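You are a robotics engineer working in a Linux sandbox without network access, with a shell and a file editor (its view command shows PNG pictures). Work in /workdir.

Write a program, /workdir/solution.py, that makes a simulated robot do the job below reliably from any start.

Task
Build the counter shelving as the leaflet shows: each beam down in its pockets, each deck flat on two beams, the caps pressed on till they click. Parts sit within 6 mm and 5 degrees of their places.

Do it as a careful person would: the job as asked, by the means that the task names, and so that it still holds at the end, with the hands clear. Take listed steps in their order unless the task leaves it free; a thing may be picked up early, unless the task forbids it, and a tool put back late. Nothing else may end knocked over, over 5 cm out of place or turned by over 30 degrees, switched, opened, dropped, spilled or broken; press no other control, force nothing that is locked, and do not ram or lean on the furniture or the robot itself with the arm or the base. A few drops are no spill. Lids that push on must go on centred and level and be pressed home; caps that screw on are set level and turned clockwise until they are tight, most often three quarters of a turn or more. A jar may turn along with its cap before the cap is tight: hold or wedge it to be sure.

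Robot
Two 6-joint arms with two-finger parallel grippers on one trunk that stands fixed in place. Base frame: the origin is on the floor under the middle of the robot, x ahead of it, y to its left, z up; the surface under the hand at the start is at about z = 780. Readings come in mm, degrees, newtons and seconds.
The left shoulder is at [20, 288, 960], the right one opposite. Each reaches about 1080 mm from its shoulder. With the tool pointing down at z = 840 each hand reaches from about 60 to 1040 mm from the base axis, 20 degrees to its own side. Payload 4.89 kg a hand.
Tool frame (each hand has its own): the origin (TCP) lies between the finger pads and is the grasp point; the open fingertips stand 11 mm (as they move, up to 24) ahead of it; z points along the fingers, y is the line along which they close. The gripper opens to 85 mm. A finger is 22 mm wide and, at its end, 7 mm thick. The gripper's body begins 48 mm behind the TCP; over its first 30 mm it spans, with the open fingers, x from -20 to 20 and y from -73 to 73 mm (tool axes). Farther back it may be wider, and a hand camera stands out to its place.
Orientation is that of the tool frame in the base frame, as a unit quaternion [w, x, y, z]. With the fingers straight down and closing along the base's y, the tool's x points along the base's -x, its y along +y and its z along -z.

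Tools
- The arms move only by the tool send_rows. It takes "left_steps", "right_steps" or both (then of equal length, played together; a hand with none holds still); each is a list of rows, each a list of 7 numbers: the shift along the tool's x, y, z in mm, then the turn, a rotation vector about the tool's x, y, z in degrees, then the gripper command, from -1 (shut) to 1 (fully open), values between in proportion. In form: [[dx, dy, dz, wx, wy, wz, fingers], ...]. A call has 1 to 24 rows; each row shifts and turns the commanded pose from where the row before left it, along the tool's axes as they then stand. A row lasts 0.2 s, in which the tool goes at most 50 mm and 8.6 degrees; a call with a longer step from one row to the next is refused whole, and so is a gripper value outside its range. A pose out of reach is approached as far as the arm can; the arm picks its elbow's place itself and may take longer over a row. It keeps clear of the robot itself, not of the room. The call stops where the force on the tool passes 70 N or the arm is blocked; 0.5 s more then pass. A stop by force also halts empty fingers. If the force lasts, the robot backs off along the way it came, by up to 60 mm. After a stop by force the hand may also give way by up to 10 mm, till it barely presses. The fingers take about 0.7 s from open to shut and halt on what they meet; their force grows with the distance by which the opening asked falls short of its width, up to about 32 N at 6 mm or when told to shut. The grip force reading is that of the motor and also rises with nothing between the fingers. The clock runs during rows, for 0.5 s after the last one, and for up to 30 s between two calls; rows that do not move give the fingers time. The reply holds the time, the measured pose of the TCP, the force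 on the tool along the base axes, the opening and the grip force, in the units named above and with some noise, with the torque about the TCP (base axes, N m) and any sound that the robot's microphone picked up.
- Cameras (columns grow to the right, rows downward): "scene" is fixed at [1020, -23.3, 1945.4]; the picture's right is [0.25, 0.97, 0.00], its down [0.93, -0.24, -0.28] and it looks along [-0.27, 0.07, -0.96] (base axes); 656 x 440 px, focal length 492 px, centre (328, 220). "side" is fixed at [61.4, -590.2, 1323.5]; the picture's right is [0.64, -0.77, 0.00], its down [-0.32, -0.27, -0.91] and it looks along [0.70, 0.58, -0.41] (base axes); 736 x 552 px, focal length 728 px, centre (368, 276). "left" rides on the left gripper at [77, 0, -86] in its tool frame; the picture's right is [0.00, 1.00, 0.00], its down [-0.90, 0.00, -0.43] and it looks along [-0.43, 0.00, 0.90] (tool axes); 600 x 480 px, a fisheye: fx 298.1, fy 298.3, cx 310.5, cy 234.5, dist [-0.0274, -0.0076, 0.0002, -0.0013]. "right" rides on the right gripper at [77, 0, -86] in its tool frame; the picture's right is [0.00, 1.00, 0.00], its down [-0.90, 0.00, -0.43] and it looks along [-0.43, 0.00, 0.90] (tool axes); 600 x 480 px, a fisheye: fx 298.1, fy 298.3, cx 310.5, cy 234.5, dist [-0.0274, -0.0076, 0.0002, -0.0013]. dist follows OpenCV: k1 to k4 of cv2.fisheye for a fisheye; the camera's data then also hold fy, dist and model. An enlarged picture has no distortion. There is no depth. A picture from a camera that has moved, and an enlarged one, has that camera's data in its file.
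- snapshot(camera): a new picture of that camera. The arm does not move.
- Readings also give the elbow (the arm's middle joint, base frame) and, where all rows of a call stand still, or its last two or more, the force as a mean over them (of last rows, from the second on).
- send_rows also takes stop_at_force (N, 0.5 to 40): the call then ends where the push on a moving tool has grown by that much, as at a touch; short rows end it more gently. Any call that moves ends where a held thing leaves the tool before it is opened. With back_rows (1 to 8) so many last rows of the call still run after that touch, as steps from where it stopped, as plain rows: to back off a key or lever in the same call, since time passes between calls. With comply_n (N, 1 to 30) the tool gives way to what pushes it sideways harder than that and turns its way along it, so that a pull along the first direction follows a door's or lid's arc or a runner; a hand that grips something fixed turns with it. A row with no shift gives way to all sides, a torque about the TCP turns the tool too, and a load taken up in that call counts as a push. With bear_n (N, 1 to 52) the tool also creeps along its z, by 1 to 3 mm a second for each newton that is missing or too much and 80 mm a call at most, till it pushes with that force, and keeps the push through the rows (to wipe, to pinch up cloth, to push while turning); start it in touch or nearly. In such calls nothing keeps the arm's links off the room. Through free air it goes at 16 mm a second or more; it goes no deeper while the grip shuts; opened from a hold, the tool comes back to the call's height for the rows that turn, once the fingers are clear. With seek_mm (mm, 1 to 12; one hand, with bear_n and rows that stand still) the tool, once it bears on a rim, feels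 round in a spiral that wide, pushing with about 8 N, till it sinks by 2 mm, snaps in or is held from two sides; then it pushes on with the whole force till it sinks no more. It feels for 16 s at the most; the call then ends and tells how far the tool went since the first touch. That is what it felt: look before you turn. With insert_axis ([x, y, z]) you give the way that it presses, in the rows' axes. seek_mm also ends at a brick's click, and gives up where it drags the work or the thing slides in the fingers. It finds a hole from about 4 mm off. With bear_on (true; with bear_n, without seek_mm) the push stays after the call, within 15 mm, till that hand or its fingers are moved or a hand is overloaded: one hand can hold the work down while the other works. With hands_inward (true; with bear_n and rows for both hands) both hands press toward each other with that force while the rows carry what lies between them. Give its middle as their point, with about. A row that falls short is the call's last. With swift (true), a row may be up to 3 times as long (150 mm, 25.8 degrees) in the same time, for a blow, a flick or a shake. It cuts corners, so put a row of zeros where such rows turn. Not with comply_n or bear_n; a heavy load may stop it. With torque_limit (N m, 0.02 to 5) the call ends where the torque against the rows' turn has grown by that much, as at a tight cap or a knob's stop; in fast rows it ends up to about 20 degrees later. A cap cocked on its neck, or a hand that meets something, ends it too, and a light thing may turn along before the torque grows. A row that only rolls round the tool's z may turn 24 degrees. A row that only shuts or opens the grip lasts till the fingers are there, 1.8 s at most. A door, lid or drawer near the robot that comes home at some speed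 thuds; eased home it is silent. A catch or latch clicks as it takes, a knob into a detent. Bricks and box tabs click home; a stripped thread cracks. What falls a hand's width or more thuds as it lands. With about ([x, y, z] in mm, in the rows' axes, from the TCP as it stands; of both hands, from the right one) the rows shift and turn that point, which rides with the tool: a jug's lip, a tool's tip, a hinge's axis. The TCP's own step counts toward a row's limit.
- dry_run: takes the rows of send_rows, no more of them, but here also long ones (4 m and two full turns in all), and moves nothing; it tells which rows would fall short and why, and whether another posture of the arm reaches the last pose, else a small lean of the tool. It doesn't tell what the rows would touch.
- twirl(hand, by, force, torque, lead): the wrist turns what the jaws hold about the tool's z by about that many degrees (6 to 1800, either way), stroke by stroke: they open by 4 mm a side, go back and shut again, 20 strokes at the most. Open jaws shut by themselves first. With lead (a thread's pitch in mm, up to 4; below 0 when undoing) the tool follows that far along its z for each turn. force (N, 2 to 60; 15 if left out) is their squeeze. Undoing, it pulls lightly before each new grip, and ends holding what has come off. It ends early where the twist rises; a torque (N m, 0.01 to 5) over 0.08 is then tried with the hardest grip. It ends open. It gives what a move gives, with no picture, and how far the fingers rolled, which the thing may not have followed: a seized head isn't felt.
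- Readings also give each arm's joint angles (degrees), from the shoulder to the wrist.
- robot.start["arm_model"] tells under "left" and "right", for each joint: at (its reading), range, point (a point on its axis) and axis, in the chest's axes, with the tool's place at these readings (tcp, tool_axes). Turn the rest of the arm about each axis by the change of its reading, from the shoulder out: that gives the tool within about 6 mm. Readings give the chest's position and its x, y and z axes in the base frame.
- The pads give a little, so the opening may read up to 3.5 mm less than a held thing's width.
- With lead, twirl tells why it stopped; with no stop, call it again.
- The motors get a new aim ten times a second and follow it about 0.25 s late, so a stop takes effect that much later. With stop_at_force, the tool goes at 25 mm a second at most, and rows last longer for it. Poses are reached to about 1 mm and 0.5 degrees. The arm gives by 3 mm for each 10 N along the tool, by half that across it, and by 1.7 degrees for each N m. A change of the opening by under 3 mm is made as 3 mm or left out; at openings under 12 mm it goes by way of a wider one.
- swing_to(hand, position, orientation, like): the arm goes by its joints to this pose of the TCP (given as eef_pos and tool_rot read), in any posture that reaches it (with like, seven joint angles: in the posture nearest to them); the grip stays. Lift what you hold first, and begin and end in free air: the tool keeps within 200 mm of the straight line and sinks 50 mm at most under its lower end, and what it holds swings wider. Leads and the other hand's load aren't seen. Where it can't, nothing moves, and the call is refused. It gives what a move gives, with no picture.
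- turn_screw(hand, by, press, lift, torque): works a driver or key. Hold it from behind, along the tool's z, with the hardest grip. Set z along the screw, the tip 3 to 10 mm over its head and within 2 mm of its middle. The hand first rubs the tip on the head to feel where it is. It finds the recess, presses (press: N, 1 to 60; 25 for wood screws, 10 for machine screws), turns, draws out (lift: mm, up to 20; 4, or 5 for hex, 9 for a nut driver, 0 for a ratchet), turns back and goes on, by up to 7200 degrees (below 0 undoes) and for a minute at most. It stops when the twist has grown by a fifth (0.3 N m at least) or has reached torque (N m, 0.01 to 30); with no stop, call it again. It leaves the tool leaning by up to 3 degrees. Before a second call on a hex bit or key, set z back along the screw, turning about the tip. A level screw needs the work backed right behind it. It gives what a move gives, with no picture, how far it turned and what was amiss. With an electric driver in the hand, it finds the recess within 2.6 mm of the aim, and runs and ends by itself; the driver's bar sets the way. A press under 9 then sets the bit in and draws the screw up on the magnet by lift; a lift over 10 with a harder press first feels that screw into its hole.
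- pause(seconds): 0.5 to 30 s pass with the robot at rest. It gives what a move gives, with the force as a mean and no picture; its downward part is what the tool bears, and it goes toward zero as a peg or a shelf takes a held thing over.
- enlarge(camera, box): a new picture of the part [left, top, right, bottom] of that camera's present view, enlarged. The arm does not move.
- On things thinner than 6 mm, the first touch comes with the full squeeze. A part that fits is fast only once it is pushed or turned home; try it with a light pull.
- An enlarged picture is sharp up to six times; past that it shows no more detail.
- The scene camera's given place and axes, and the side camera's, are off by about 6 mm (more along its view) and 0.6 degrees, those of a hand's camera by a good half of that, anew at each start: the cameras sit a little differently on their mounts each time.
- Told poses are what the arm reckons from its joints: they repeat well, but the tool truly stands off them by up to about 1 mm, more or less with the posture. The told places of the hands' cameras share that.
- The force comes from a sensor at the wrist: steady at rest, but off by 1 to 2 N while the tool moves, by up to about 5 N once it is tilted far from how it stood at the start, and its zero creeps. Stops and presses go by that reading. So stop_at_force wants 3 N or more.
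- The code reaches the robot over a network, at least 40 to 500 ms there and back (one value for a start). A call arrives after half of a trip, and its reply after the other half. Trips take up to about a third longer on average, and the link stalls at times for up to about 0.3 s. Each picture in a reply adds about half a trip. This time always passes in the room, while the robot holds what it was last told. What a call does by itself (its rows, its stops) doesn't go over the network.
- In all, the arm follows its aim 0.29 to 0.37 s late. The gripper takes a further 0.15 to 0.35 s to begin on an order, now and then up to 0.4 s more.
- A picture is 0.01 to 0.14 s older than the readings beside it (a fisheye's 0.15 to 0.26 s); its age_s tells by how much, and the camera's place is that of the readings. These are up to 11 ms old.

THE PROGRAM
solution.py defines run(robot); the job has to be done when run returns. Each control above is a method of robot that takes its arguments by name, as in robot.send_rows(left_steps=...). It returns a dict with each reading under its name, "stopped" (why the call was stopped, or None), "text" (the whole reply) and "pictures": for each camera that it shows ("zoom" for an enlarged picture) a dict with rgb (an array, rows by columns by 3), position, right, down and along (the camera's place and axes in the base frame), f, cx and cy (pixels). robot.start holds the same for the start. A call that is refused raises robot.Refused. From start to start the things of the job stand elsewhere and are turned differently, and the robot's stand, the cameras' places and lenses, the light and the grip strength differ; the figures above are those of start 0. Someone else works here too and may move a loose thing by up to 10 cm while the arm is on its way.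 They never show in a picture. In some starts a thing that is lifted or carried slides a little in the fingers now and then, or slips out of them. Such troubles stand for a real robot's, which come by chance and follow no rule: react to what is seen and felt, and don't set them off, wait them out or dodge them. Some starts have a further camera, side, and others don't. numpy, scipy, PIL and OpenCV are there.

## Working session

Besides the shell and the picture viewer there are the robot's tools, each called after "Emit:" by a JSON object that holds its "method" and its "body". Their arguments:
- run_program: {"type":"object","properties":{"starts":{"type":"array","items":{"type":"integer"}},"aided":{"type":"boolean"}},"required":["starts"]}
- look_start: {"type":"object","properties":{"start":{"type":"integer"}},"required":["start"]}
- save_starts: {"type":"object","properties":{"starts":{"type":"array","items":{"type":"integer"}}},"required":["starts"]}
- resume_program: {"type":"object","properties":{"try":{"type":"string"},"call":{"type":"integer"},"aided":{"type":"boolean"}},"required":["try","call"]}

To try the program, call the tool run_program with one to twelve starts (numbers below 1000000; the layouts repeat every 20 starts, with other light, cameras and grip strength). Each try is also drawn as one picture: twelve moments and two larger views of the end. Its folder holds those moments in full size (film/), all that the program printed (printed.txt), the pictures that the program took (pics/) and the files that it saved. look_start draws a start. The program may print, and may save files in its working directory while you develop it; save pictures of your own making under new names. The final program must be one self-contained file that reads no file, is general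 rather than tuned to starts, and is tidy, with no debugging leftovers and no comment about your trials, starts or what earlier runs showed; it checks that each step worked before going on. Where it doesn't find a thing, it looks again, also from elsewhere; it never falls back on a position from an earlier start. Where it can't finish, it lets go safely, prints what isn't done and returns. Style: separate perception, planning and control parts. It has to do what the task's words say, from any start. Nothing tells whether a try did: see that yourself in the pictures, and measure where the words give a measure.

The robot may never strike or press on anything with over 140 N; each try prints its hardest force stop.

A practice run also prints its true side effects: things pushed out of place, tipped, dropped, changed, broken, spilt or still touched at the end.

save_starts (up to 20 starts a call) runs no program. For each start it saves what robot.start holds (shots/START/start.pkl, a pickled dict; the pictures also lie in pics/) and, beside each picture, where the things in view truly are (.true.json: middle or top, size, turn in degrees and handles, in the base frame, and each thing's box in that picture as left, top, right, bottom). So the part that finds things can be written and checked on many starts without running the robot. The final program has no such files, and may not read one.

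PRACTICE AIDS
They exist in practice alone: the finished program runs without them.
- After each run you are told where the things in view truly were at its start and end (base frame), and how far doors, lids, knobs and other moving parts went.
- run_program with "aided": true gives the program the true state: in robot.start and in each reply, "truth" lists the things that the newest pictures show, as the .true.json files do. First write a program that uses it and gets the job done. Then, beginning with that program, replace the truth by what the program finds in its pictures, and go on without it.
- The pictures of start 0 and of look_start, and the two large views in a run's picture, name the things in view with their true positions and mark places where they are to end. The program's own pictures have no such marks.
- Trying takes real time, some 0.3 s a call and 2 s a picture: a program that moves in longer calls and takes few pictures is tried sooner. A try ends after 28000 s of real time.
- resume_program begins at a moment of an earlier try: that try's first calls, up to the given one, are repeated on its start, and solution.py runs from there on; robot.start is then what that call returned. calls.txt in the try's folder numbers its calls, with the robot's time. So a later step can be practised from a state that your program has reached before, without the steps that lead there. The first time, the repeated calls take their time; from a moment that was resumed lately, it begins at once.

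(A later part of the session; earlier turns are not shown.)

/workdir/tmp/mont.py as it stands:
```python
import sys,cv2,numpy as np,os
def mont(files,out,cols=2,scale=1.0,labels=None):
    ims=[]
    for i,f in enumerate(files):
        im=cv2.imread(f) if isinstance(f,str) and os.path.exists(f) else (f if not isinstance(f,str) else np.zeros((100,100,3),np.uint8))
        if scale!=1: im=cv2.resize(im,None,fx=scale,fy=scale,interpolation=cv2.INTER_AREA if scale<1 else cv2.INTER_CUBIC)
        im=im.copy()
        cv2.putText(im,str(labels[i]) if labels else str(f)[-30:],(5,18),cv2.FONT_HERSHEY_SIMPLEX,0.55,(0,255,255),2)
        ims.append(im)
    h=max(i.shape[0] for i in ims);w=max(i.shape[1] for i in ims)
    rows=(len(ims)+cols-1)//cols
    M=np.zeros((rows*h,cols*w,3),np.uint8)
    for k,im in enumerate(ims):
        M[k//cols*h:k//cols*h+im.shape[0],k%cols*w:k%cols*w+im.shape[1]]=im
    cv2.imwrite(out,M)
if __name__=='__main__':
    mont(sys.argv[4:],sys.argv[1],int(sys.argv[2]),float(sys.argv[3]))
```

Emit:
{"method": "run_program", "body": {"starts": [107,119,137,105,106,109]}}

```text
start 107: the program ran to its end; ended at 1796 s after 738 calls; force stops 0; side effects: none; picture: runs/030_start107/film.png
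truly, at the start (base frame, mm): shelving post middle [1096.0, -337.0, 787.0], turned -160.0 degrees; shelving post middle [1074.0, -169.0, 787.0], turned 128.0 degrees; shelving post middle [872.0, -181.0, 825.0], turned -146.0 degrees; shelving beam middle [776.0, -229.0, 801.0], turned -90.0 degrees; shelving beam middle [742.0, -230.0, 799.0], turned -90.0 degrees; shelving beam middle [710.0, -230.0, 801.0], turned -90.0 degrees; shelving beam middle [575.0, -193.0, 791.0], turned 90.0 degrees; shelving beam middle [648.0, -230.0, 799.0], turned -90.0 degrees; shelving beam middle [615.0, -230.0, 799.0], turned -90.0 degrees; shelving deck middle [648.0, 425.0, 806.0], turned -90.0 degrees; shelving deck middle [767.0, 425.0, 806.0], turned -90.0 degrees; shelving deck middle [888.0, 441.0, 806.0], turned 99.0 degrees; post cap middle [574.0, 276.0, 790.0], turned 125.0 degrees; post cap middle [688.0, 308.0, 797.0], turned -76.0 degrees; post cap middle [635.0, -82.0, 797.0], turned -90.0 degrees; post cap middle [699.0, -82.0, 797.0], turned -89.0 degrees
truly, at the end (base frame, mm): shelving post middle [618.0, 210.0, 921.0], turned -90.0 degrees; shelving post middle [699.0, -9.0, 921.0], turned 90.0 degrees; shelving post middle [698.0, 211.0, 921.0], turned 90.0 degrees; shelving beam middle [776.0, -216.0, 801.0], turned -90.0 degrees; shelving beam middle [742.0, -230.0, 799.0], turned -90.0 degrees; shelving beam middle [710.0, -217.0, 801.0], turned -90.0 degrees; shelving beam middle [575.0, -193.0, 791.0], turned 90.0 degrees; shelving beam middle [648.0, -230.0, 799.0], turned -90.0 degrees; shelving beam middle [615.0, -230.0, 799.0], turned -90.0 degrees; shelving deck middle [648.0, 425.0, 806.0], turned -90.0 degrees; shelving deck middle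 [767.0, 425.0, 806.0], turned -90.0 degrees; shelving deck middle [888.0, 441.0, 806.0], turned 99.0 degrees; post cap middle [574.0, 276.0, 790.0], turned 125.0 degrees; post cap middle [688.0, 308.0, 797.0], turned -76.0 degrees; post cap middle [635.0, -82.0, 797.0], turned -90.0 degrees; post cap middle [699.0, -82.0, 797.0], turned -89.0 degrees
Not done: front right post, rear beam of level 1, front beam of level 1, deck of level 1, rear beam of level 2, front beam of level 2, deck of level 2, rear beam of level 3, front beam of level 3, deck of level 3, rear left cap, rear right cap, front left cap, front right cap

start 119: the program ran to its end; ended at 679 s after 315 calls; force stops 0; side effects: none; picture: runs/030_start119/film.png
truly, at the start (base frame, mm): shelving post middle [856.0, -157.0, 811.0], turned -156.0 degrees; shelving post middle [765.0, -250.0, 816.0], turned 179.0 degrees; shelving post middle [976.0, 20.0, 787.0], turned -174.0 degrees; shelving post middle [859.0, -264.0, 913.0], turned 96.0 degrees; shelving beam middle [780.0, -280.0, 799.0], turned -90.0 degrees; shelving beam middle [747.0, -280.0, 799.0], turned -90.0 degrees; shelving beam middle [715.0, -280.0, 799.0], turned -90.0 degrees; shelving beam middle [682.0, -280.0, 799.0], turned -90.0 degrees; shelving beam middle [649.0, -280.0, 799.0], turned -90.0 degrees; shelving beam middle [615.0, -280.0, 799.0], turned -90.0 degrees; shelving deck middle [657.0, 407.0, 806.0], turned 92.0 degrees; shelving deck middle [759.0, 376.0, 806.0], turned -90.0 degrees; shelving deck middle [949.0, 380.0, 805.0], turned 98.0 degrees; post cap middle [578.0, 234.0, 790.0], turned 105.0 degrees; post cap middle [697.0, 232.0, 797.0], turned -90.0 degrees; post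 cap middle [634.0, -132.0, 797.0], turned -90.0 degrees
truly, at the end (base frame, mm): shelving post middle [698.0, -60.0, 921.0], turned 90.0 degrees; shelving post middle [617.0, 160.0, 921.0], turned 90.0 degrees; shelving post middle [976.0, 20.0, 787.0], turned -174.0 degrees; shelving post middle [697.0, 160.0, 921.0], turned 91.0 degrees; shelving beam middle [780.0, -280.0, 799.0], turned -90.0 degrees; shelving beam middle [747.0, -280.0, 799.0], turned -90.0 degrees; shelving beam middle [715.0, -280.0, 799.0], turned -90.0 degrees; shelving beam middle [682.0, -280.0, 799.0], turned -90.0 degrees; shelving beam middle [649.0, -280.0, 799.0], turned -90.0 degrees; shelving beam middle [615.0, -280.0, 799.0], turned -90.0 degrees; shelving deck middle [657.0, 407.0, 806.0], turned 92.0 degrees; shelving deck middle [759.0, 376.0, 806.0], turned -90.0 degrees; shelving deck middle [950.0, 380.0, 805.0], turned 98.0 degrees; post cap middle [578.0, 234.0, 790.0], turned 105.0 degrees; post cap middle [697.0, 232.0, 797.0], turned -90.0 degrees; post cap middle [634.0, -132.0, 797.0], turned -90.0 degrees
Not done: front right post, rear beam of level 1, front beam of level 1, deck of level 1, rear beam of level 2, front beam of level 2, deck of level 2, rear beam of level 3, front beam of level 3, deck of level 3, rear left cap, rear right cap, front left cap, front right cap

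start 137: the program ran to its end; ended at 1999 s after 907 calls; force stops 0; side effects: none; picture: runs/030_start137/film.png
truly, at the start (base frame, mm): shelving post middle [1001.0, 70.0, 789.0], turned -127.0 degrees; shelving post middle [1032.0, -134.0, 804.0], turned 160.0 degrees; shelving post middle [978.0, -21.0, 789.0], turned 80.0 degrees; shelving post middle [950.0, -175.0, 794.0], turned -89.0 degrees; shelving beam middle [780.0, -180.0, 799.0], turned -90.0 degrees; shelving beam middle [747.0, -180.0, 799.0], turned -90.0 degrees; shelving beam middle [714.0, -180.0, 799.0], turned -90.0 degrees; shelving beam middle [681.0, -180.0, 799.0], turned -90.0 degrees; shelving beam middle [573.0, -142.0, 791.0], turned -92.0 degrees; shelving beam middle [615.0, -180.0, 799.0], turned -90.0 degrees; shelving deck middle [649.0, 475.0, 806.0], turned -90.0 degrees; shelving deck middle [765.0, 475.0, 806.0], turned -90.0 degrees; shelving deck middle [922.0, 491.0, 806.0], turned 53.0 degrees; post cap middle [635.0, 332.0, 797.0], turned -90.0 degrees; post cap middle [696.0, 350.0, 797.0], turned 25.0 degrees; post cap middle [635.0, -32.0, 797.0], turned -90.0 degrees
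truly, at the end (base frame, mm): shelving post middle [618.0, 40.0, 921.0], turned 90.0 degrees; shelving post middle [698.0, 40.0, 921.0], turned 89.0 degrees; shelving post middle [619.0, 260.0, 921.0], turned 90.0 degrees; shelving post middle [699.0, 259.0, 921.0], turned 89.0 degrees; shelving beam middle [699.0, 149.0, 1019.0], turned -90.0 degrees; shelving beam middle [619.0, 149.0, 944.0], turned -90.0 degrees; shelving beam middle [699.0, 150.0, 869.0], turned 90.0 degrees; shelving beam middle [619.0, 150.0, 1019.0], turned 90.0 degrees; shelving beam middle [618.0, 150.0, 869.0], turned -90.0 degrees; shelving beam middle [699.0, 149.0, 944.0], turned -90.0 degrees; shelving deck middle [659.0, 150.0, 1042.0], turned -90.0 degrees; shelving deck middle [659.0, 150.0, 967.0], turned -90.0 degrees; shelving deck middle [660.0, 149.0, 892.0], turned 90.0 degrees; post cap middle [699.0, 259.0, 1043.0], turned -91.0 degrees; post cap middle [619.0, 260.0, 1043.0], turned 90.0 degrees; post cap middle [698.0, 40.0, 1043.0], turned -90.0 degrees
The shelving is built.

start 105: the program ran to its end; ended at 1925 s after 778 calls; force stops 0; side effects: none; picture: runs/030_start105/film.png
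truly, at the start (base frame, mm): shelving post middle [855.0, -207.0, 913.0], turned -53.0 degrees; shelving post middle [972.0, -381.0, 787.0], turned 8.0 degrees; shelving post middle [865.0, -397.0, 798.0], turned -2.0 degrees; shelving post middle [978.0, -168.0, 789.0], turned 28.0 degrees; shelving beam middle [780.0, -280.0, 799.0], turned -90.0 degrees; shelving beam middle [747.0, -280.0, 799.0], turned -90.0 degrees; shelving beam middle [714.0, -280.0, 799.0], turned -90.0 degrees; shelving beam middle [681.0, -280.0, 799.0], turned -90.0 degrees; shelving beam middle [648.0, -280.0, 799.0], turned -90.0 degrees; shelving beam middle [615.0, -280.0, 799.0], turned -90.0 degrees; shelving deck middle [626.0, 381.0, 806.0], turned -78.0 degrees; shelving deck middle [765.0, 375.0, 806.0], turned -90.0 degrees; shelving deck middle [958.0, 402.0, 803.0], turned -7.0 degrees; post cap middle [606.0, 224.0, 797.0], turned -3.0 degrees; post cap middle [700.0, 232.0, 797.0], turned -90.0 degrees; post cap middle [635.0, -132.0, 797.0], turned -90.0 degrees
truly, at the end (base frame, mm): shelving post middle [700.0, 159.0, 921.0], turned -91.0 degrees; shelving post middle [697.0, -61.0, 921.0], turned 89.0 degrees; shelving post middle [864.0, -398.0, 795.0], turned 0.0 degrees; shelving post middle [620.0, 160.0, 921.0], turned 88.0 degrees; shelving beam middle [779.0, -280.0, 799.0], turned -90.0 degrees; shelving beam middle [746.0, -280.0, 799.0], turned -90.0 degrees; shelving beam middle [713.0, -280.0, 799.0], turned -90.0 degrees; shelving beam middle [680.0, -280.0, 799.0], turned -90.0 degrees; shelving beam middle [647.0, -280.0, 799.0], turned -90.0 degrees; shelving beam middle [695.0, -426.0, 791.0], turned 180.0 degrees; shelving deck middle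 [626.0, 381.0, 806.0], turned -78.0 degrees; shelving deck middle [765.0, 375.0, 806.0], turned -90.0 degrees; shelving deck middle [959.0, 401.0, 803.0], turned -7.0 degrees; post cap middle [606.0, 224.0, 797.0], turned -3.0 degrees; post cap middle [700.0, 232.0, 797.0], turned -90.0 degrees; post cap middle [634.0, -132.0, 797.0], turned -90.0 degrees
Not done: front right post, rear beam of level 1, front beam of level 1, deck of level 1, rear beam of level 2, front beam of level 2, deck of level 2, rear beam of level 3, front beam of level 3, deck of level 3, rear left cap, rear right cap, front left cap, front right cap

start 106: the program ran to its end; ended at 1437 s after 766 calls; force stops 0; side effects: none; picture: runs/030_start106/film.png
truly, at the start (base frame, mm): shelving post middle [861.0, -397.0, 794.0], turned -59.0 degrees; shelving post middle [773.0, -139.0, 822.0], turned -144.0 degrees; shelving post middle [760.0, -382.0, 812.0], turned 136.0 degrees; shelving post middle [1010.0, -99.0, 787.0], turned 0.0 degrees; shelving beam middle [780.0, -279.0, 799.0], turned -90.0 degrees; shelving beam middle [746.0, -279.0, 799.0], turned -90.0 degrees; shelving beam middle [713.0, -280.0, 799.0], turned -90.0 degrees; shelving beam middle [680.0, -280.0, 799.0], turned -90.0 degrees; shelving beam middle [647.0, -280.0, 799.0], turned -90.0 degrees; shelving beam middle [614.0, -280.0, 799.0], turned -90.0 degrees; shelving deck middle [637.0, 419.0, 806.0], turned -101.0 degrees; shelving deck middle [759.0, 376.0, 806.0], turned -90.0 degrees; shelving deck middle [941.0, 386.0, 803.0], turned 32.0 degrees; post cap middle [581.0, 285.0, 793.0], turned 160.0 degrees; post cap middle [649.0, 296.0, 797.0], turned -144.0 degrees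; post cap middle [634.0, -132.0, 797.0], turned -90.0 degrees
truly, at the end (base frame, mm): shelving post middle [620.0, 160.0, 921.0], turned 89.0 degrees; shelving post middle [700.0, 159.0, 921.0], turned 90.0 degrees; shelving post middle [698.0, -60.0, 921.0], turned -91.0 degrees; shelving post middle [618.0, -60.0, 921.0], turned 91.0 degrees; shelving beam middle [699.0, 50.0, 869.0], turned 89.0 degrees; shelving beam middle [619.0, 50.0, 1019.0], turned -90.0 degrees; shelving beam middle [619.0, 51.0, 869.0], turned 89.0 degrees; shelving beam middle [699.0, 49.0, 944.0], turned -90.0 degrees; shelving beam middle [699.0, 50.0, 1019.0], turned -91.0 degrees; shelving beam middle [619.0, 50.0, 944.0], turned -91.0 degrees; shelving deck middle [658.0, 49.0, 1042.0], turned -91.0 degrees; shelving deck middle [659.0, 50.0, 967.0], turned -91.0 degrees; shelving deck middle [659.0, 49.0, 892.0], turned 89.0 degrees; post cap middle [700.0, 159.0, 1043.0], turned 92.0 degrees; post cap middle [698.0, -60.0, 1043.0], turned -91.0 degrees; post cap middle [620.0, 159.0, 1043.0], turned -90.0 degrees
The shelving is built.

start 109: the program ran to its end; ended at 1633 s after 808 calls; force stops 0; side effects: none; picture: runs/030_start109/film.png
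truly, at the start (base frame, mm): shelving post middle [712.0, -172.0, 829.0], turned -115.0 degrees; shelving post middle [816.0, -256.0, 826.0], turned 75.0 degrees; shelving post middle [981.0, -3.0, 789.0], turned 31.0 degrees; shelving post middle [773.0, -262.0, 821.0], turned -153.0 degrees; shelving beam middle [780.0, -280.0, 799.0], turned -90.0 degrees; shelving beam middle [747.0, -280.0, 799.0], turned -90.0 degrees; shelving beam middle [714.0, -280.0, 799.0], turned -90.0 degrees; shelving beam middle [681.0, -280.0, 799.0], turned -90.0 degrees; shelving beam middle [811.0, -283.0, 799.0], turned 88.0 degrees; shelving beam middle [615.0, -280.0, 799.0], turned -90.0 degrees; shelving deck middle [649.0, 375.0, 806.0], turned -90.0 degrees; shelving deck middle [765.0, 375.0, 806.0], turned -90.0 degrees; shelving deck middle [900.0, 390.0, 806.0], turned 108.0 degrees; post cap middle [580.0, 256.0, 793.0], turned 118.0 degrees; post cap middle [637.0, 251.0, 797.0], turned -44.0 degrees; post cap middle [635.0, -130.0, 797.0], turned -91.0 degrees
truly, at the end (base frame, mm): shelving post middle [698.0, -60.0, 921.0], turned 90.0 degrees; shelving post middle [699.0, 159.0, 921.0], turned -90.0 degrees; shelving post middle [618.0, -60.0, 921.0], turned 90.0 degrees; shelving post middle [619.0, 160.0, 921.0], turned 90.0 degrees; shelving beam middle [618.0, 49.0, 1019.0], turned -90.0 degrees; shelving beam middle [618.0, 50.0, 869.0], turned 90.0 degrees; shelving beam middle [699.0, 50.0, 1019.0], turned -90.0 degrees; shelving beam middle [699.0, 49.0, 944.0], turned -90.0 degrees; shelving beam middle [699.0, 50.0, 869.0], turned -91.0 degrees; shelving beam middle [618.0, 51.0, 944.0], turned -90.0 degrees; shelving deck middle [658.0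, 50.0, 1042.0], turned -90.0 degrees; shelving deck middle [658.0, 49.0, 892.0], turned -90.0 degrees; shelving deck middle [659.0, 50.0, 967.0], turned 90.0 degrees; post cap middle [698.0, -60.0, 1043.0], turned 90.0 degrees; post cap middle [699.0, 159.0, 1043.0], turned -90.0 degrees; post cap middle [618.0, -60.0, 1043.0], turned -91.0 degrees
The shelving is built.
```

```bash
cd /workdir; for r in 107 119 105; do echo "=== $r"; grep -e MOVE -e TROUBLE -e LOST -e STAGE -e found -e peek -e gone -e HOOK -e inspect runs/030_start$r/log.txt | sed -e 's/\.[0-9]* / /g' -e 's/\.[0-9]*\]/]/g' -e 's/ t[0-9]* / /' | cut -c1-130 | tail -42; done
```

```text
=== 107
c320 p127 peek [1019 203 796] 3
c330 p130 found post []
c365 p146 found post [[[810 -798 793] 0]]
c371 p148 inspect post [810 -798 793] [0 0 -0] [[1 0] [6 1] [27 179]]
c377 p151 found post [[[1023 -673 854] 0]]
c381 p153 inspect post [1023 -673 854] [0 0 0] [[0 0] [1 6] [41 131]]
c388 p156 found post []
c388 p156 one has gone
c423 p172 found post [[[809 -798 793] 0]]
c429 p174 inspect post [809 -798 793] [0 0 -0] [[1 0] [4 4] [46 179]]
c435 p177 found post []
c435 p177 one has gone
c470 p193 found post []
c470 p193 found post []
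c470 p193 peek [1019 90 796] 26
c479 p196 found post [[[1136 298 845] 0]]
c485 p198 inspect post [1136 298 845] [0 0 0] [[0 0] [1 3] [16 144]]
c491 p201 found post []
c491 p201 one has gone
c526 p217 found post []
c526 p217 found post []
c526 p217 peek [1019 90 796] 26
c535 p220 found post []
c535 p220 peek [1019 203 796] 3
c546 p223 found post []
c581 p239 found post []
c581 p239 found post []
c581 p239 peek [1019 90 796] 26
c590 p242 found post []
c590 p242 peek [1019 203 796] 3
c601 p245 found post []
c636 p261 found post [[[831 -798 793] 0]]
c642 p263 inspect post [831 -798 793] [0 -0 -0] [[0 1] [2 3] [48 179]]
c648 p266 found post []
c648 p266 one has gone
c682 p282 found post []
c682 p282 found post []
c682 p282 peek [1019 90 796] 26
c691 p285 found post []
c691 p285 peek [1019 203 796] 3
c701 p288 found post []
c736 p304 found post [[[847 -799 792] 0]]
=== 119
c36 p16 found post 3
c36 p16 found beam 5
c36 p16 found deck 3
c36 p16 found cap 4
c36 p16 peek [1023 60 796] 23
c43 p19 found post []
c43 p19 found beam []
c43 p19 peek [961 166 796] 3
c44 p19 TROUBLE send_rows was refused: row 21 steps farther than a row can; nothing moved
c49 p21 inspect post [859 -263 912] [0 0 0] [[0 0] [0 0] [13 176]]
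c49 p21 MOVE Pick post [859 -264 912 0 -0 96] right 3 [-16 0 16 0 132 0]
c81 p33 found post []
c81 p33 found beam [[[773 -279 807] 0]]
c85 p35 inspect post [856 -156 810] [0 0 0] [[0 0] [0 0] [0 0]]
c85 p35 MOVE Pick post [856 -157 810 47 -129 -115] right 7 [-0 16 -21 80 80 -61]
c115 p47 inspect post [765 -250 815] [0 0 0] [[0 0] [0 0] [0 0]]
c115 p47 MOVE Pick post [765 -249 815 1 126 127] right 40 [0 21 71 80 80 -61]
c173 p71 found post []
c173 p71 found post []
c173 p71 peek [1023 60 796] 23
c180 p74 found post []
c180 p74 peek [961 166 796] 3
c182 p74 TROUBLE send_rows was refused: row 2 steps farther than a row can; nothing moved
c217 p90 found post []
c217 p90 found post []
c217 p90 peek [1023 60 796] 23
c224 p93 found post []
c224 p93 peek [961 166 796] 3
c226 p93 TROUBLE send_rows was refused: row 2 steps farther than a row can; nothing moved
c261 p109 found post []
c261 p109 found post []
c261 p109 peek [1023 60 796] 23
c268 p112 found post []
c268 p112 peek [961 166 796] 3
c270 p112 TROUBLE send_rows was refused: row 2 steps farther than a row can; nothing moved
c305 p128 found post []
c305 p128 found post []
c305 p128 peek [1023 60 796] 23
c312 p131 found post []
c312 p131 peek [961 166 796] 3
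c314 p131 TROUBLE send_rows was refused: row 2 steps farther than a row can; nothing moved
=== 105
c480 p153 inspect post [865 -396 795] [0 0 0] [[0 0] [0 0] [0 179]]
c480 p153 MOVE Drag post [865 -396 795 93 0 -0] right 92 [852 -404 795 93 -1 -1] True [861 -416 827]
c496 p156 inspect post [865 -396 795] [0 0 0 0] [[0 0] [0 0] [0 0] [0 0]]
c496 p156 MOVE Drag post [865 -396 795 93 0 -0] right 92 [853 -403 795 93 -1 -1] True [869 -416 827]
c511 p159 inspect post [853 -403 795] [0 0 0 0] [[1 1] [2 7] [27 124] [14 2]]
c511 p159 MOVE Pick post [865 -396 795 93 -1 1] right 83 [5 20 -34 67 51 -87]
c522 p160 TROUBLE the right hand met something
c532 p165 inspect post [865 -396 795] [0 0 0] [[0 0] [0 0] [0 179]]
c532 p165 MOVE Drag post [865 -396 794 93 -0 0] right 92 [853 -404 794 93 -1 -0] True [856 -413 825]
c548 p168 inspect post [853 -404 794] [0 0 -0 0] [[1 1] [4 2] [49 178] [14 179]]
c548 p168 HOOK PICK [37 -0 86 157 0 87]
c552 p170 inspect beam [613 -278 797] [0 0 0] [[1 1] [1 1] [1 1]]
c552 p170 MOVE Pick beam [614 -278 799 -0 -0 90] right 21 [-92 0 14 157 0 87]
c560 p172 MOVE Drag post [865 -396 794 0 -130 123] right 0 [837 -412 794 -15 -122 115] False [855 -473 972]
c574 p175 inspect post [837 -412 794] [0 0 -0 0] [[0 0] [3 2] [18 175] [32 14]]
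c575 p176 STAGE [695 -424 791 0 0 0]
c582 p177 MOVE Pick post [864 -396 795 0 -130 123] right 60 [0 -21 -21 -80 80 61]
c594 p178 TROUBLE the right hand met something
c604 p183 inspect post [865 -396 795] [0 0 0] [[0 0] [0 0] [0 179]]
c604 p183 MOVE Drag post [865 -396 794 0 -130 123] right 92 [853 -404 794 -1 -130 122] True [862 -410 825]
c620 p186 inspect post [853 -404 794] [0 0 0 0] [[0 1] [3 6] [23 180] [14 1]]
c620 p186 MOVE Drag post [865 -396 795 0 -130 123] right 92 [853 -403 795 -1 -129 122] True [857 -412 825]
c635 p189 inspect post [853 -403 795] [0 0 0 0] [[1 1] [4 10] [43 179] [14 1]]
c635 p189 MOVE Pick post [865 -396 795 0 -130 123] right 63 [-0 -21 -15 -90 -90 -52]
c648 p190 TROUBLE the right hand met something
c658 p195 inspect post [865 -396 794] [0 0 0] [[0 0] [0 1] [0 1]]
c658 p195 MOVE Drag post [865 -396 795 0 130 -123] right 92 [853 -403 795 -2 -130 123] True [854 -424 825]
c674 p198 inspect post [853 -403 795] [0 0 0 0] [[0 1] [0 2] [16 124] [13 179]]
c674 p198 MOVE Drag post [865 -396 794 93 -0 0] right 92 [852 -403 794 93 -1 -1] True [853 -424 825]
c689 p201 inspect post [852 -403 794] [0 0 0 0] [[1 1] [2 9] [10 124] [14 1]]
c689 p201 MOVE Pick post [865 -396 795 93 0 -0] right 85 [-0 21 -21 80 80 -61]
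c700 p202 TROUBLE the right hand met something
c710 p207 inspect post [865 -396 795] [0 0 0] [[0 0] [0 0] [0 180]]
c710 p207 MOVE Pick post [865 -396 794 93 -0 0] right 88 [0 21 -15 90 -90 52]
c724 p208 TROUBLE the right hand met something
c734 p213 inspect post [865 -396 794] [0 0 -0] [[0 0] [1 10] [3 121]]
c734 p213 MOVE Drag post [865 -396 795 93 -0 0] right 92 [854 -403 795 93 -2 -1] True [862 -434 823]
c749 p216 inspect post [854 -403 795] [0 0 -0 0] [[1 2] [2 2] [9 74] [48 177]]
c749 p216 MOVE Drag post [866 -396 795 8 127 -119] right 92 [853 -403 795 8 127 -120] False [904 -391 819]
c762 p219 inspect post [860 -399 795] [0 0 0 0] [[3 1] [5 8] [5 8] [5 171]]
c762 p219 MOVE Drag post [864 -396 795 0 -130 123] right 92 [854 -404 795 -2 -129 122] True [856 -437 824]
c777 p222 inspect post [854 -404 795] [0 0 0 0] [[1 2] [3 10] [44 179] [13 2]]
```

```bash
cd /workdir; grep -v -e 'drag [0-9]' runs/030_start105/log.txt | awk '{c=substr($1,2)+0} c>=255 && c<=400' | cut -c1-170 | head -90; cat tmp/pp.py
```

```text
c255 p88 t612 approach None [-0.75 -0.60 -0.15 -0.16 -0.24 0.32] [0.30 0.20 0.10]
c256 p88 t614 shut 25.6 20 [-0.10 0.00 0.10] 37.3
c259 p88 t620 TROUBLE the fingers didn't shut on a post
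c259 p88 t620 CHECKPOINT built 3 real 804 cpu 129 MB 671
c259 p88 t620 stirred [867.0 -396.4]
c269 p93 t642 inspect post [867.5 -396.1 795.5] [0.74 0.73 0.72] [[0.73 1.36] [0.87 2.61] [0.86 2.46]]
c269 p93 t642 MOVE Pick post [867.2 -396.0 796.1 92.2 -0.62 0.86] right 79.9 [-3.16 21.6 -30.8 36.5 58.1 -88.2]
c273 p94 t655 glance 0.71 105.7 [-0.15 -0.55 0.07] 0.65
c275 p94 t660 approach None [0.15 -0.48 -0.01 -0.07 -0.01 0.01] [0.50 2.30 1.40]
c276 p94 t662 shut 25.2 20 [5.90 4.70 1.50] 36.8
c279 p94 t669 TROUBLE the fingers didn't shut on a post
c279 p94 t669 CHECKPOINT built 3 real 860 cpu 140 MB 671
c279 p94 t669 stirred [867.2 -396.0]
c289 p99 t694 inspect post [866.9 -396.2 795.9] [0.78 0.77 0.75] [[0.37 0.58] [0.38 0.81] [0.37 0.85]]
c289 p99 t694 MOVE Pick post [866.8 -396.5 795.7 92.6 0.36 -0.12] right 79.2 [3.16 21.6 -30.8 56.0 35.2 -72.9]
c292 p100 t705 glance 0.72 108.5 [-0.08 0.09 -0.29] 0.58
c294 p100 t710 approach None [0.14 -0.20 -0.60 -0.09 -0.27 0.13] [0.50 1.20 1.50]
c295 p100 t712 shut 25.2 20 [-6.90 2.40 2.30] 36.4
c298 p100 t719 TROUBLE the fingers didn't shut on a post
c298 p100 t719 CHECKPOINT built 3 real 916 cpu 152 MB 671
c298 p100 t719 stirred [866.8 -396.5]
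c308 p105 t740 inspect post [867.0 -396.1 795.0] [0.76 0.74 0.73] [[0.33 0.16] [0.34 0.24] [0.34 179.9]]
c308 p105 t740 MOVE Pick post [867.0 -396.4 795.1 93.2 -0.10 0.19] right 79.4 [3.16 21.6 -30.8 36.5 -58.1 88.2]
c312 p106 t754 glance 0.77 127.9 [0.06 0.49 -0.24] 0.08
c314 p106 t759 approach None [0.31 0.59 0.19 0.22 -0.40 0.17] [-0.20 1.60 1.20]
c315 p106 t761 shut 25.6 20 [-5.10 3.70 1.60] 37.0
c318 p106 t768 TROUBLE the fingers didn't shut on a post
c318 p106 t768 CHECKPOINT built 3 real 969 cpu 163 MB 671
c318 p106 t768 stirred [867.0 -396.4]
c328 p111 t789 inspect post [866.9 -395.9 795.3] [0.78 0.77 0.75] [[0.37 0.38] [0.39 0.54] [0.40 0.56]]
c328 p111 t789 MOVE Pick post [866.7 -396.1 795.6 93.0 0.31 -0.36] right 79.9 [-3.16 21.6 -30.8 56.0 -35.2 72.9]
c331 p112 t799 glance 0.82 134.7 [0.12 0.16 -0.37] 0.27
c333 p112 t804 approach None [0.21 0.11 0.26 -0.09 -0.06 0.12] [0.00 2.00 1.70]
c334 p112 t806 shut 25.6 20 [4.80 3.20 2.80] 36.5
c337 p112 t814 TROUBLE the fingers didn't shut on a post
c337 p112 t814 CHECKPOINT built 3 real 1022 cpu 174 MB 671
c337 p112 t814 stirred [866.7 -396.1]
c347 p117 t835 inspect post [867.0 -395.8 795.0] [0.74 0.72 0.71] [[0.20 0.24] [0.20 0.44] [0.19 179.5]]
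c347 p117 t835 MOVE Pick post [867.0 -395.8 795.2 93.2 0.52 -0.30] right 81.3 [3.16 21.6 -7.21 93.4 -80.2 38.7]
c350 p118 t845 glance 0.65 109.4 [-0.37 0.54 -0.25] 0.20
c352 p118 t850 approach None [0.17 -0.42 1.03 -0.15 0.10 0.44] [0.40 -1.40 -1.20]
c353 p118 t852 shut 26.0 20 [-6.10 -2.70 1.00] 36.9
c356 p118 t860 TROUBLE the fingers didn't shut on a post
c356 p118 t860 CHECKPOINT built 3 real 1073 cpu 187 MB 671
c356 p118 t860 stirred [867.0 -395.8]
c367 p123 t885 inspect post [867.0 -395.8 795.1] [0.70 0.69 0.67] [[0.62 0.58] [0.63 0.95] [0.65 1.05]]
c367 p123 t885 MOVE Pick post [867.2 -396.4 795.2 93.4 0.11 0.21] right 82.6 [-3.16 21.6 -16.2 93.4 80.2 -38.7]
c370 p124 t894 glance 0.77 88.0 [-0.42 -0.33 -0.50] 0.44
c372 p124 t899 approach None [-0.20 0.09 0.23 0.46 0.28 -0.15] [0.50 -1.10 -0.40]
c373 p124 t901 shut 25.6 20 [4.10 -3.00 -0.80] 36.3
c376 p124 t908 TROUBLE the fingers didn't shut on a post
c376 p124 t908 CHECKPOINT built 3 real 1128 cpu 198 MB 671
c376 p124 t908 stirred [867.2 -396.4]
c386 p129 t930 inspect post [867.0 -396.2 794.8] [0.71 0.70 0.59] [[0.36 0.07] [0.39 0.08] [1.20 11.3]]
c386 p129 t930 MOVE Pick post [866.8 -396.4 794.6 93.2 -0.28 0.30] right 82.6 [-3.16 21.6 -16.2 86.6 -100.8 66.4]
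c390 p130 t944 glance 0.79 130.2 [-0.11 0.63 0.78] 0.26
c392 p130 t948 approach None [0.09 0.11 0.21 -0.02 0.18 -0.31] [-0.60 -0.40 -0.80]
c393 p130 t950 shut 25.6 20 [4.80 -2.70 0.30] 36.9
c396 p130 t957 TROUBLE the fingers didn't shut on a post
c396 p130 t957 CHECKPOINT built 3 real 1180 cpu 210 MB 671
c396 p130 t957 stirred [866.8 -396.4]
# usage: pp.py RUN out cols scale n1 n2 ...   (montage of the program's n-th pictures; a-b ranges)
import sys,glob,os
sys.path.insert(0,'/workdir/tmp')
from mont import mont
run,out,cols,scale=sys.argv[1:5]
fs=sorted(glob.glob(f'/workdir/runs/{run}/pics/*_zoom.png'),key=lambda f:int(os.path.basename(f).split('_')[0]))
ns=[]
for a in sys.argv[5:]:
    ns+=list(range(int(a.split('-')[0]),int(a.split('-')[-1])+1))
mont([fs[n-1] for n in ns],out,int(cols),float(scale),[f'p{n}' for n in ns])
```

```bash
cd /workdir; grep -v -e 'drag [0-9]' runs/030_start105/log.txt | awk '{c=substr($1,2)+0} c>=225 && c<=256 || c>=505 && c<=525 || c>=552 && c<=596' | cut -c1-200 | head -60; python3 tmp/pp.py 030_start105 tmp/m1.png 3 1 92 93 94 173 174 175
```

```text
c229 p81 t542 inspect post [867.4 -395.9 795.4] [0.73 0.72 0.71] [[1.37 1.23] [1.53 2.43] [1.52 2.33]]
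c229 p81 t542 MOVE Pick post [866.9 -395.9 796.6 91.7 -0.90 0.85] right 78.9 [0.00 19.4 -19.0 61.5 80.2 -80.2]
c233 p82 t556 glance 0.66 82.7 [-0.20 -0.59 -0.30] 0.25
c235 p82 t561 approach None [0.37 0.68 0.02 0.47 0.27 0.36] [0.10 0.90 0.00]
c236 p82 t563 shut 25.6 20 [-2.30 0.10 0.60] 36.7
c239 p82 t570 TROUBLE the fingers didn't shut on a post
c239 p82 t570 CHECKPOINT built 3 real 748 cpu 118 MB 671
c239 p82 t570 stirred [866.9 -395.9]
c249 p87 t593 inspect post [867.1 -396.2 796.3] [0.75 0.74 0.72] [[0.19 0.53] [0.22 1.02] [0.22 179.1]]
c249 p87 t593 MOVE Pick post [867.0 -396.4 796.3 92.1 -0.24 0.46] right 78.9 [0.00 19.4 -19.0 75.7 -58.1 58.1]
c253 p88 t608 glance 0.79 123.4 [-0.08 0.52 -0.06] 0.07
c255 p88 t612 approach None [-0.75 -0.60 -0.15 -0.16 -0.24 0.32] [0.30 0.20 0.10]
c256 p88 t614 shut 25.6 20 [-0.10 0.00 0.10] 37.3
c511 p159 t1259 inspect post [853.2 -403.8 795.1] [0.20 0.20 0.15 0.76] [[1.31 1.45] [2.64 7.86] [27.4 124.0] [14.5 2.08]]
c511 p159 t1259 CHECKPOINT built 3 real 1588 cpu 299 MB 671
c511 p159 t1259 MOVE Pick post [865.7 -396.3 795.4 93.2 -1.26 1.12] right 83.6 [5.55 20.7 -34.3 67.4 51.7 -87.9]
c514 p160 t1272 glance 0.69 105.4 [-0.10 -0.40 -0.37] 0.36
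c516 p160 t1277 approach None [-0.01 0.56 -0.66 0.17 -0.12 0.17] [0.70 0.20 1.00]
c517 p160 t1279 shut 22.1 20 [-4.60 1.00 2.90] 36.9
c522 p160 t1288 TROUBLE the right hand met something
c522 p160 t1288 CHECKPOINT built 3 real 1628 cpu 304 MB 671
c522 p160 t1288 stirred [865.7 -396.3]
c552 p170 t1384 inspect beam [613.8 -278.7 797.8] [0.72 0.70 0.69] [[1.86 1.63] [1.85 1.75] [1.84 1.94]]
c552 p170 t1384 MOVE Pick beam [614.7 -278.7 799.4 -0.50 -0.50 90.1] right 21.9 [-92.8 0.00 14.3 157.4 0.00 87.3]
c555 p171 t1392 glance 0.61 53.3 [-0.29 0.11 0.09] 0.45
c557 p171 t1397 approach None [0.31 -0.62 0.04 -0.25 -0.02 0.17] [-0.20 -2.40 -1.20]
c558 p171 t1398 shut 8.00 8 [-0.10 -2.50 -1.40] 37.0
c559 p171 t1402 lifted 8.00 [-0.50 -2.30 -2.20]
c560 p172 t1402 load 1 False 0.82 64.8 [-0.05 0.30 -0.15 -0.02 0.00 0.20]
c560 p172 t1402 MOVE Drag post [865.7 -396.1 794.8 0.24 -130.7 123.4] right 0.00 [837.3 -412.9 794.8 -15.9 -122.7 115.8] False [855.4 -473.3 972.9]
c565 p173 t1419 glance 0.67 99.7 [0.06 0.04 -0.10] 0.39
c568 p173 t1427 push False [-61.7 -15.5 0.00] [-62.0 -15.5 0.00] [0.60 0.20 -1.20]
c574 p175 t1436 inspect post [837.4 -412.9 794.8] [0.05 0.06 -0.03 0.79] [[0.59 0.12] [3.89 2.60] [18.8 175.4] [32.1 14.9]]
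c575 p176 t1436 load 1 False 0.75 56.0 [-0.02 -0.36 -0.20 0.02 0.00 0.16]
c575 p176 t1436 STAGE [695.0 -424.3 791.0 0.00 0.00 0.00]
c578 p177 t1450 load 1 False 0.84 63.7 [0.02 1.17 -0.06 -0.06 -0.00 -0.00]
c580 p177 t1456 put down stopped in row 11 (right hand): the force on the tool changed by as much as was asked; the commanded pose now lies on the row's line, as far along as the tool got 1.26
c582 p177 t1459 CHECKPOINT built 3 real 1869 cpu 358 MB 671
c582 p177 t1459 MOVE Pick post [864.9 -396.4 795.5 0.55 -130.4 123.3] right 60.2 [0.00 -21.4 -21.7 -80.2 80.2 61.5]
c586 p178 t1468 glance 0.77 107.6 [0.49 -0.57 -0.55] 0.10
c588 p178 t1473 approach None [-0.12 0.12 -0.32 -0.46 -0.06 0.30] [1.00 -0.20 -0.60]
c589 p178 t1474 shut 19.9 20 [-2.10 -0.20 -0.70] 36.4
c594 p178 t1484 TROUBLE the right hand met something
c594 p178 t1484 CHECKPOINT built 3 real 1898 cpu 360 MB 671
c594 p178 t1484 stirred [864.9 -396.4]
```

View /workdir/tmp/m1.png

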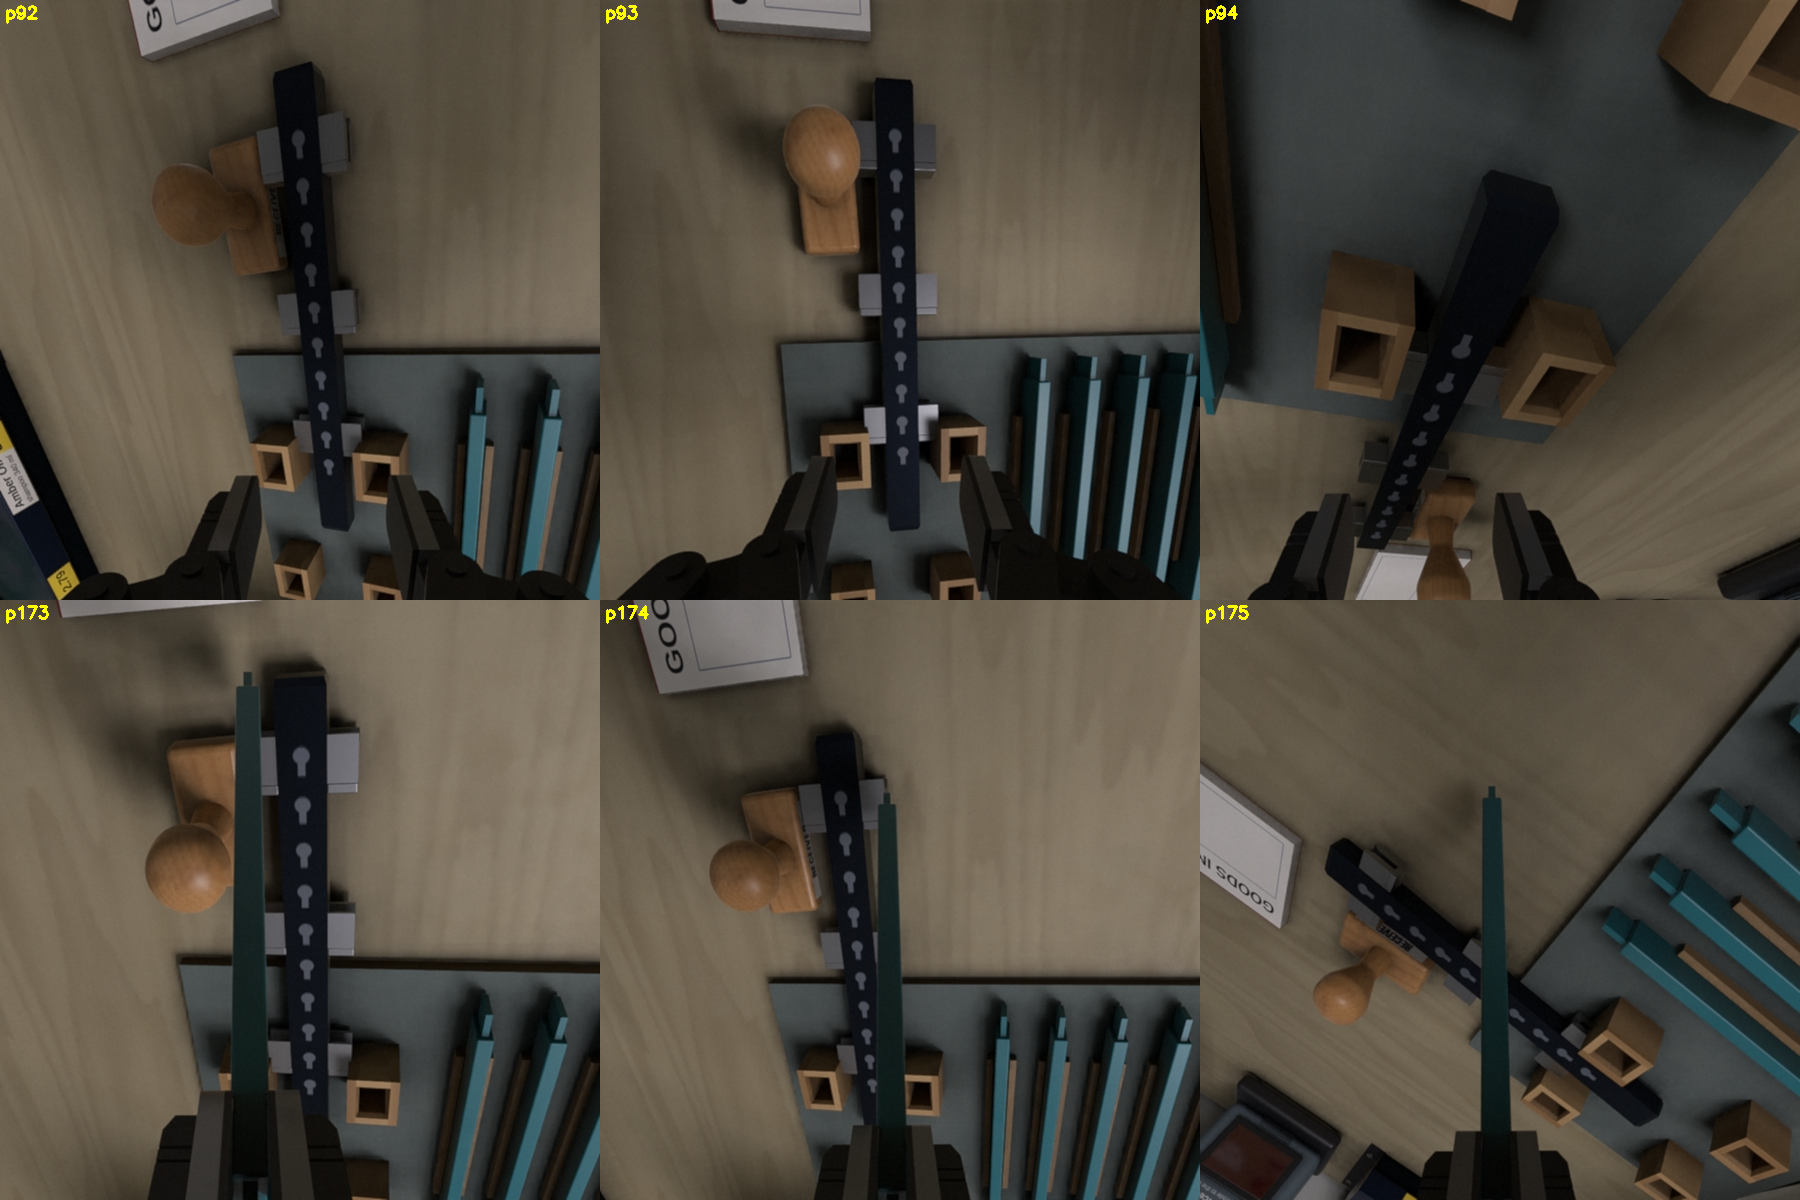

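```bash
cd /workdir; python3 tmp/pp.py 030_start107 tmp/m1.png 3 0.8 194 195 196 221 222 223;  python3 tmp/pp.py 030_start119 tmp/m2.png 3 0.8 17 18 19 72 73 74; python3 -c "
import cv2,numpy as np
a,b=cv2.imread('tmp/m1.png'),cv2.imread('tmp/m2.png'); cv2.imwrite('tmp/m1.png',np.vstack([a,b]))"; grep -e found -e peek runs/030_start107/log.txt | head -12 | cut -c1-150; sed -n '40,48p' runs/030_start119/calls.txt | cut -c1-300
```

```text
c36 p16 t62 found post 4
c36 p16 t62 found beam 6
c36 p16 t62 found deck 3
c36 p16 t62 found cap 4
c184 p66 t443 found post []
c218 p82 t506 found post [[[847.9 -799.1 793.3] 0.44]]
c230 p87 t549 found post []
c264 p103 t613 found post [[[786.2 -798.7 794.0] 0.40]]
c276 p108 t657 found post []
c311 p124 t721 found post []
c311 p124 t721 found post []
c311 p124 t721 peek [1019.6 90.6 796.0] 26
40 96.8 s send_rows
41 97.0 s enlarge
42 98.8 s send_rows
43 98.9 s enlarge
44 115.3 s send_rows
45 119.1 s send_rows
46 119.2 s enlarge
47 122.2 s send_rows
48 122.4 s enlarge
```

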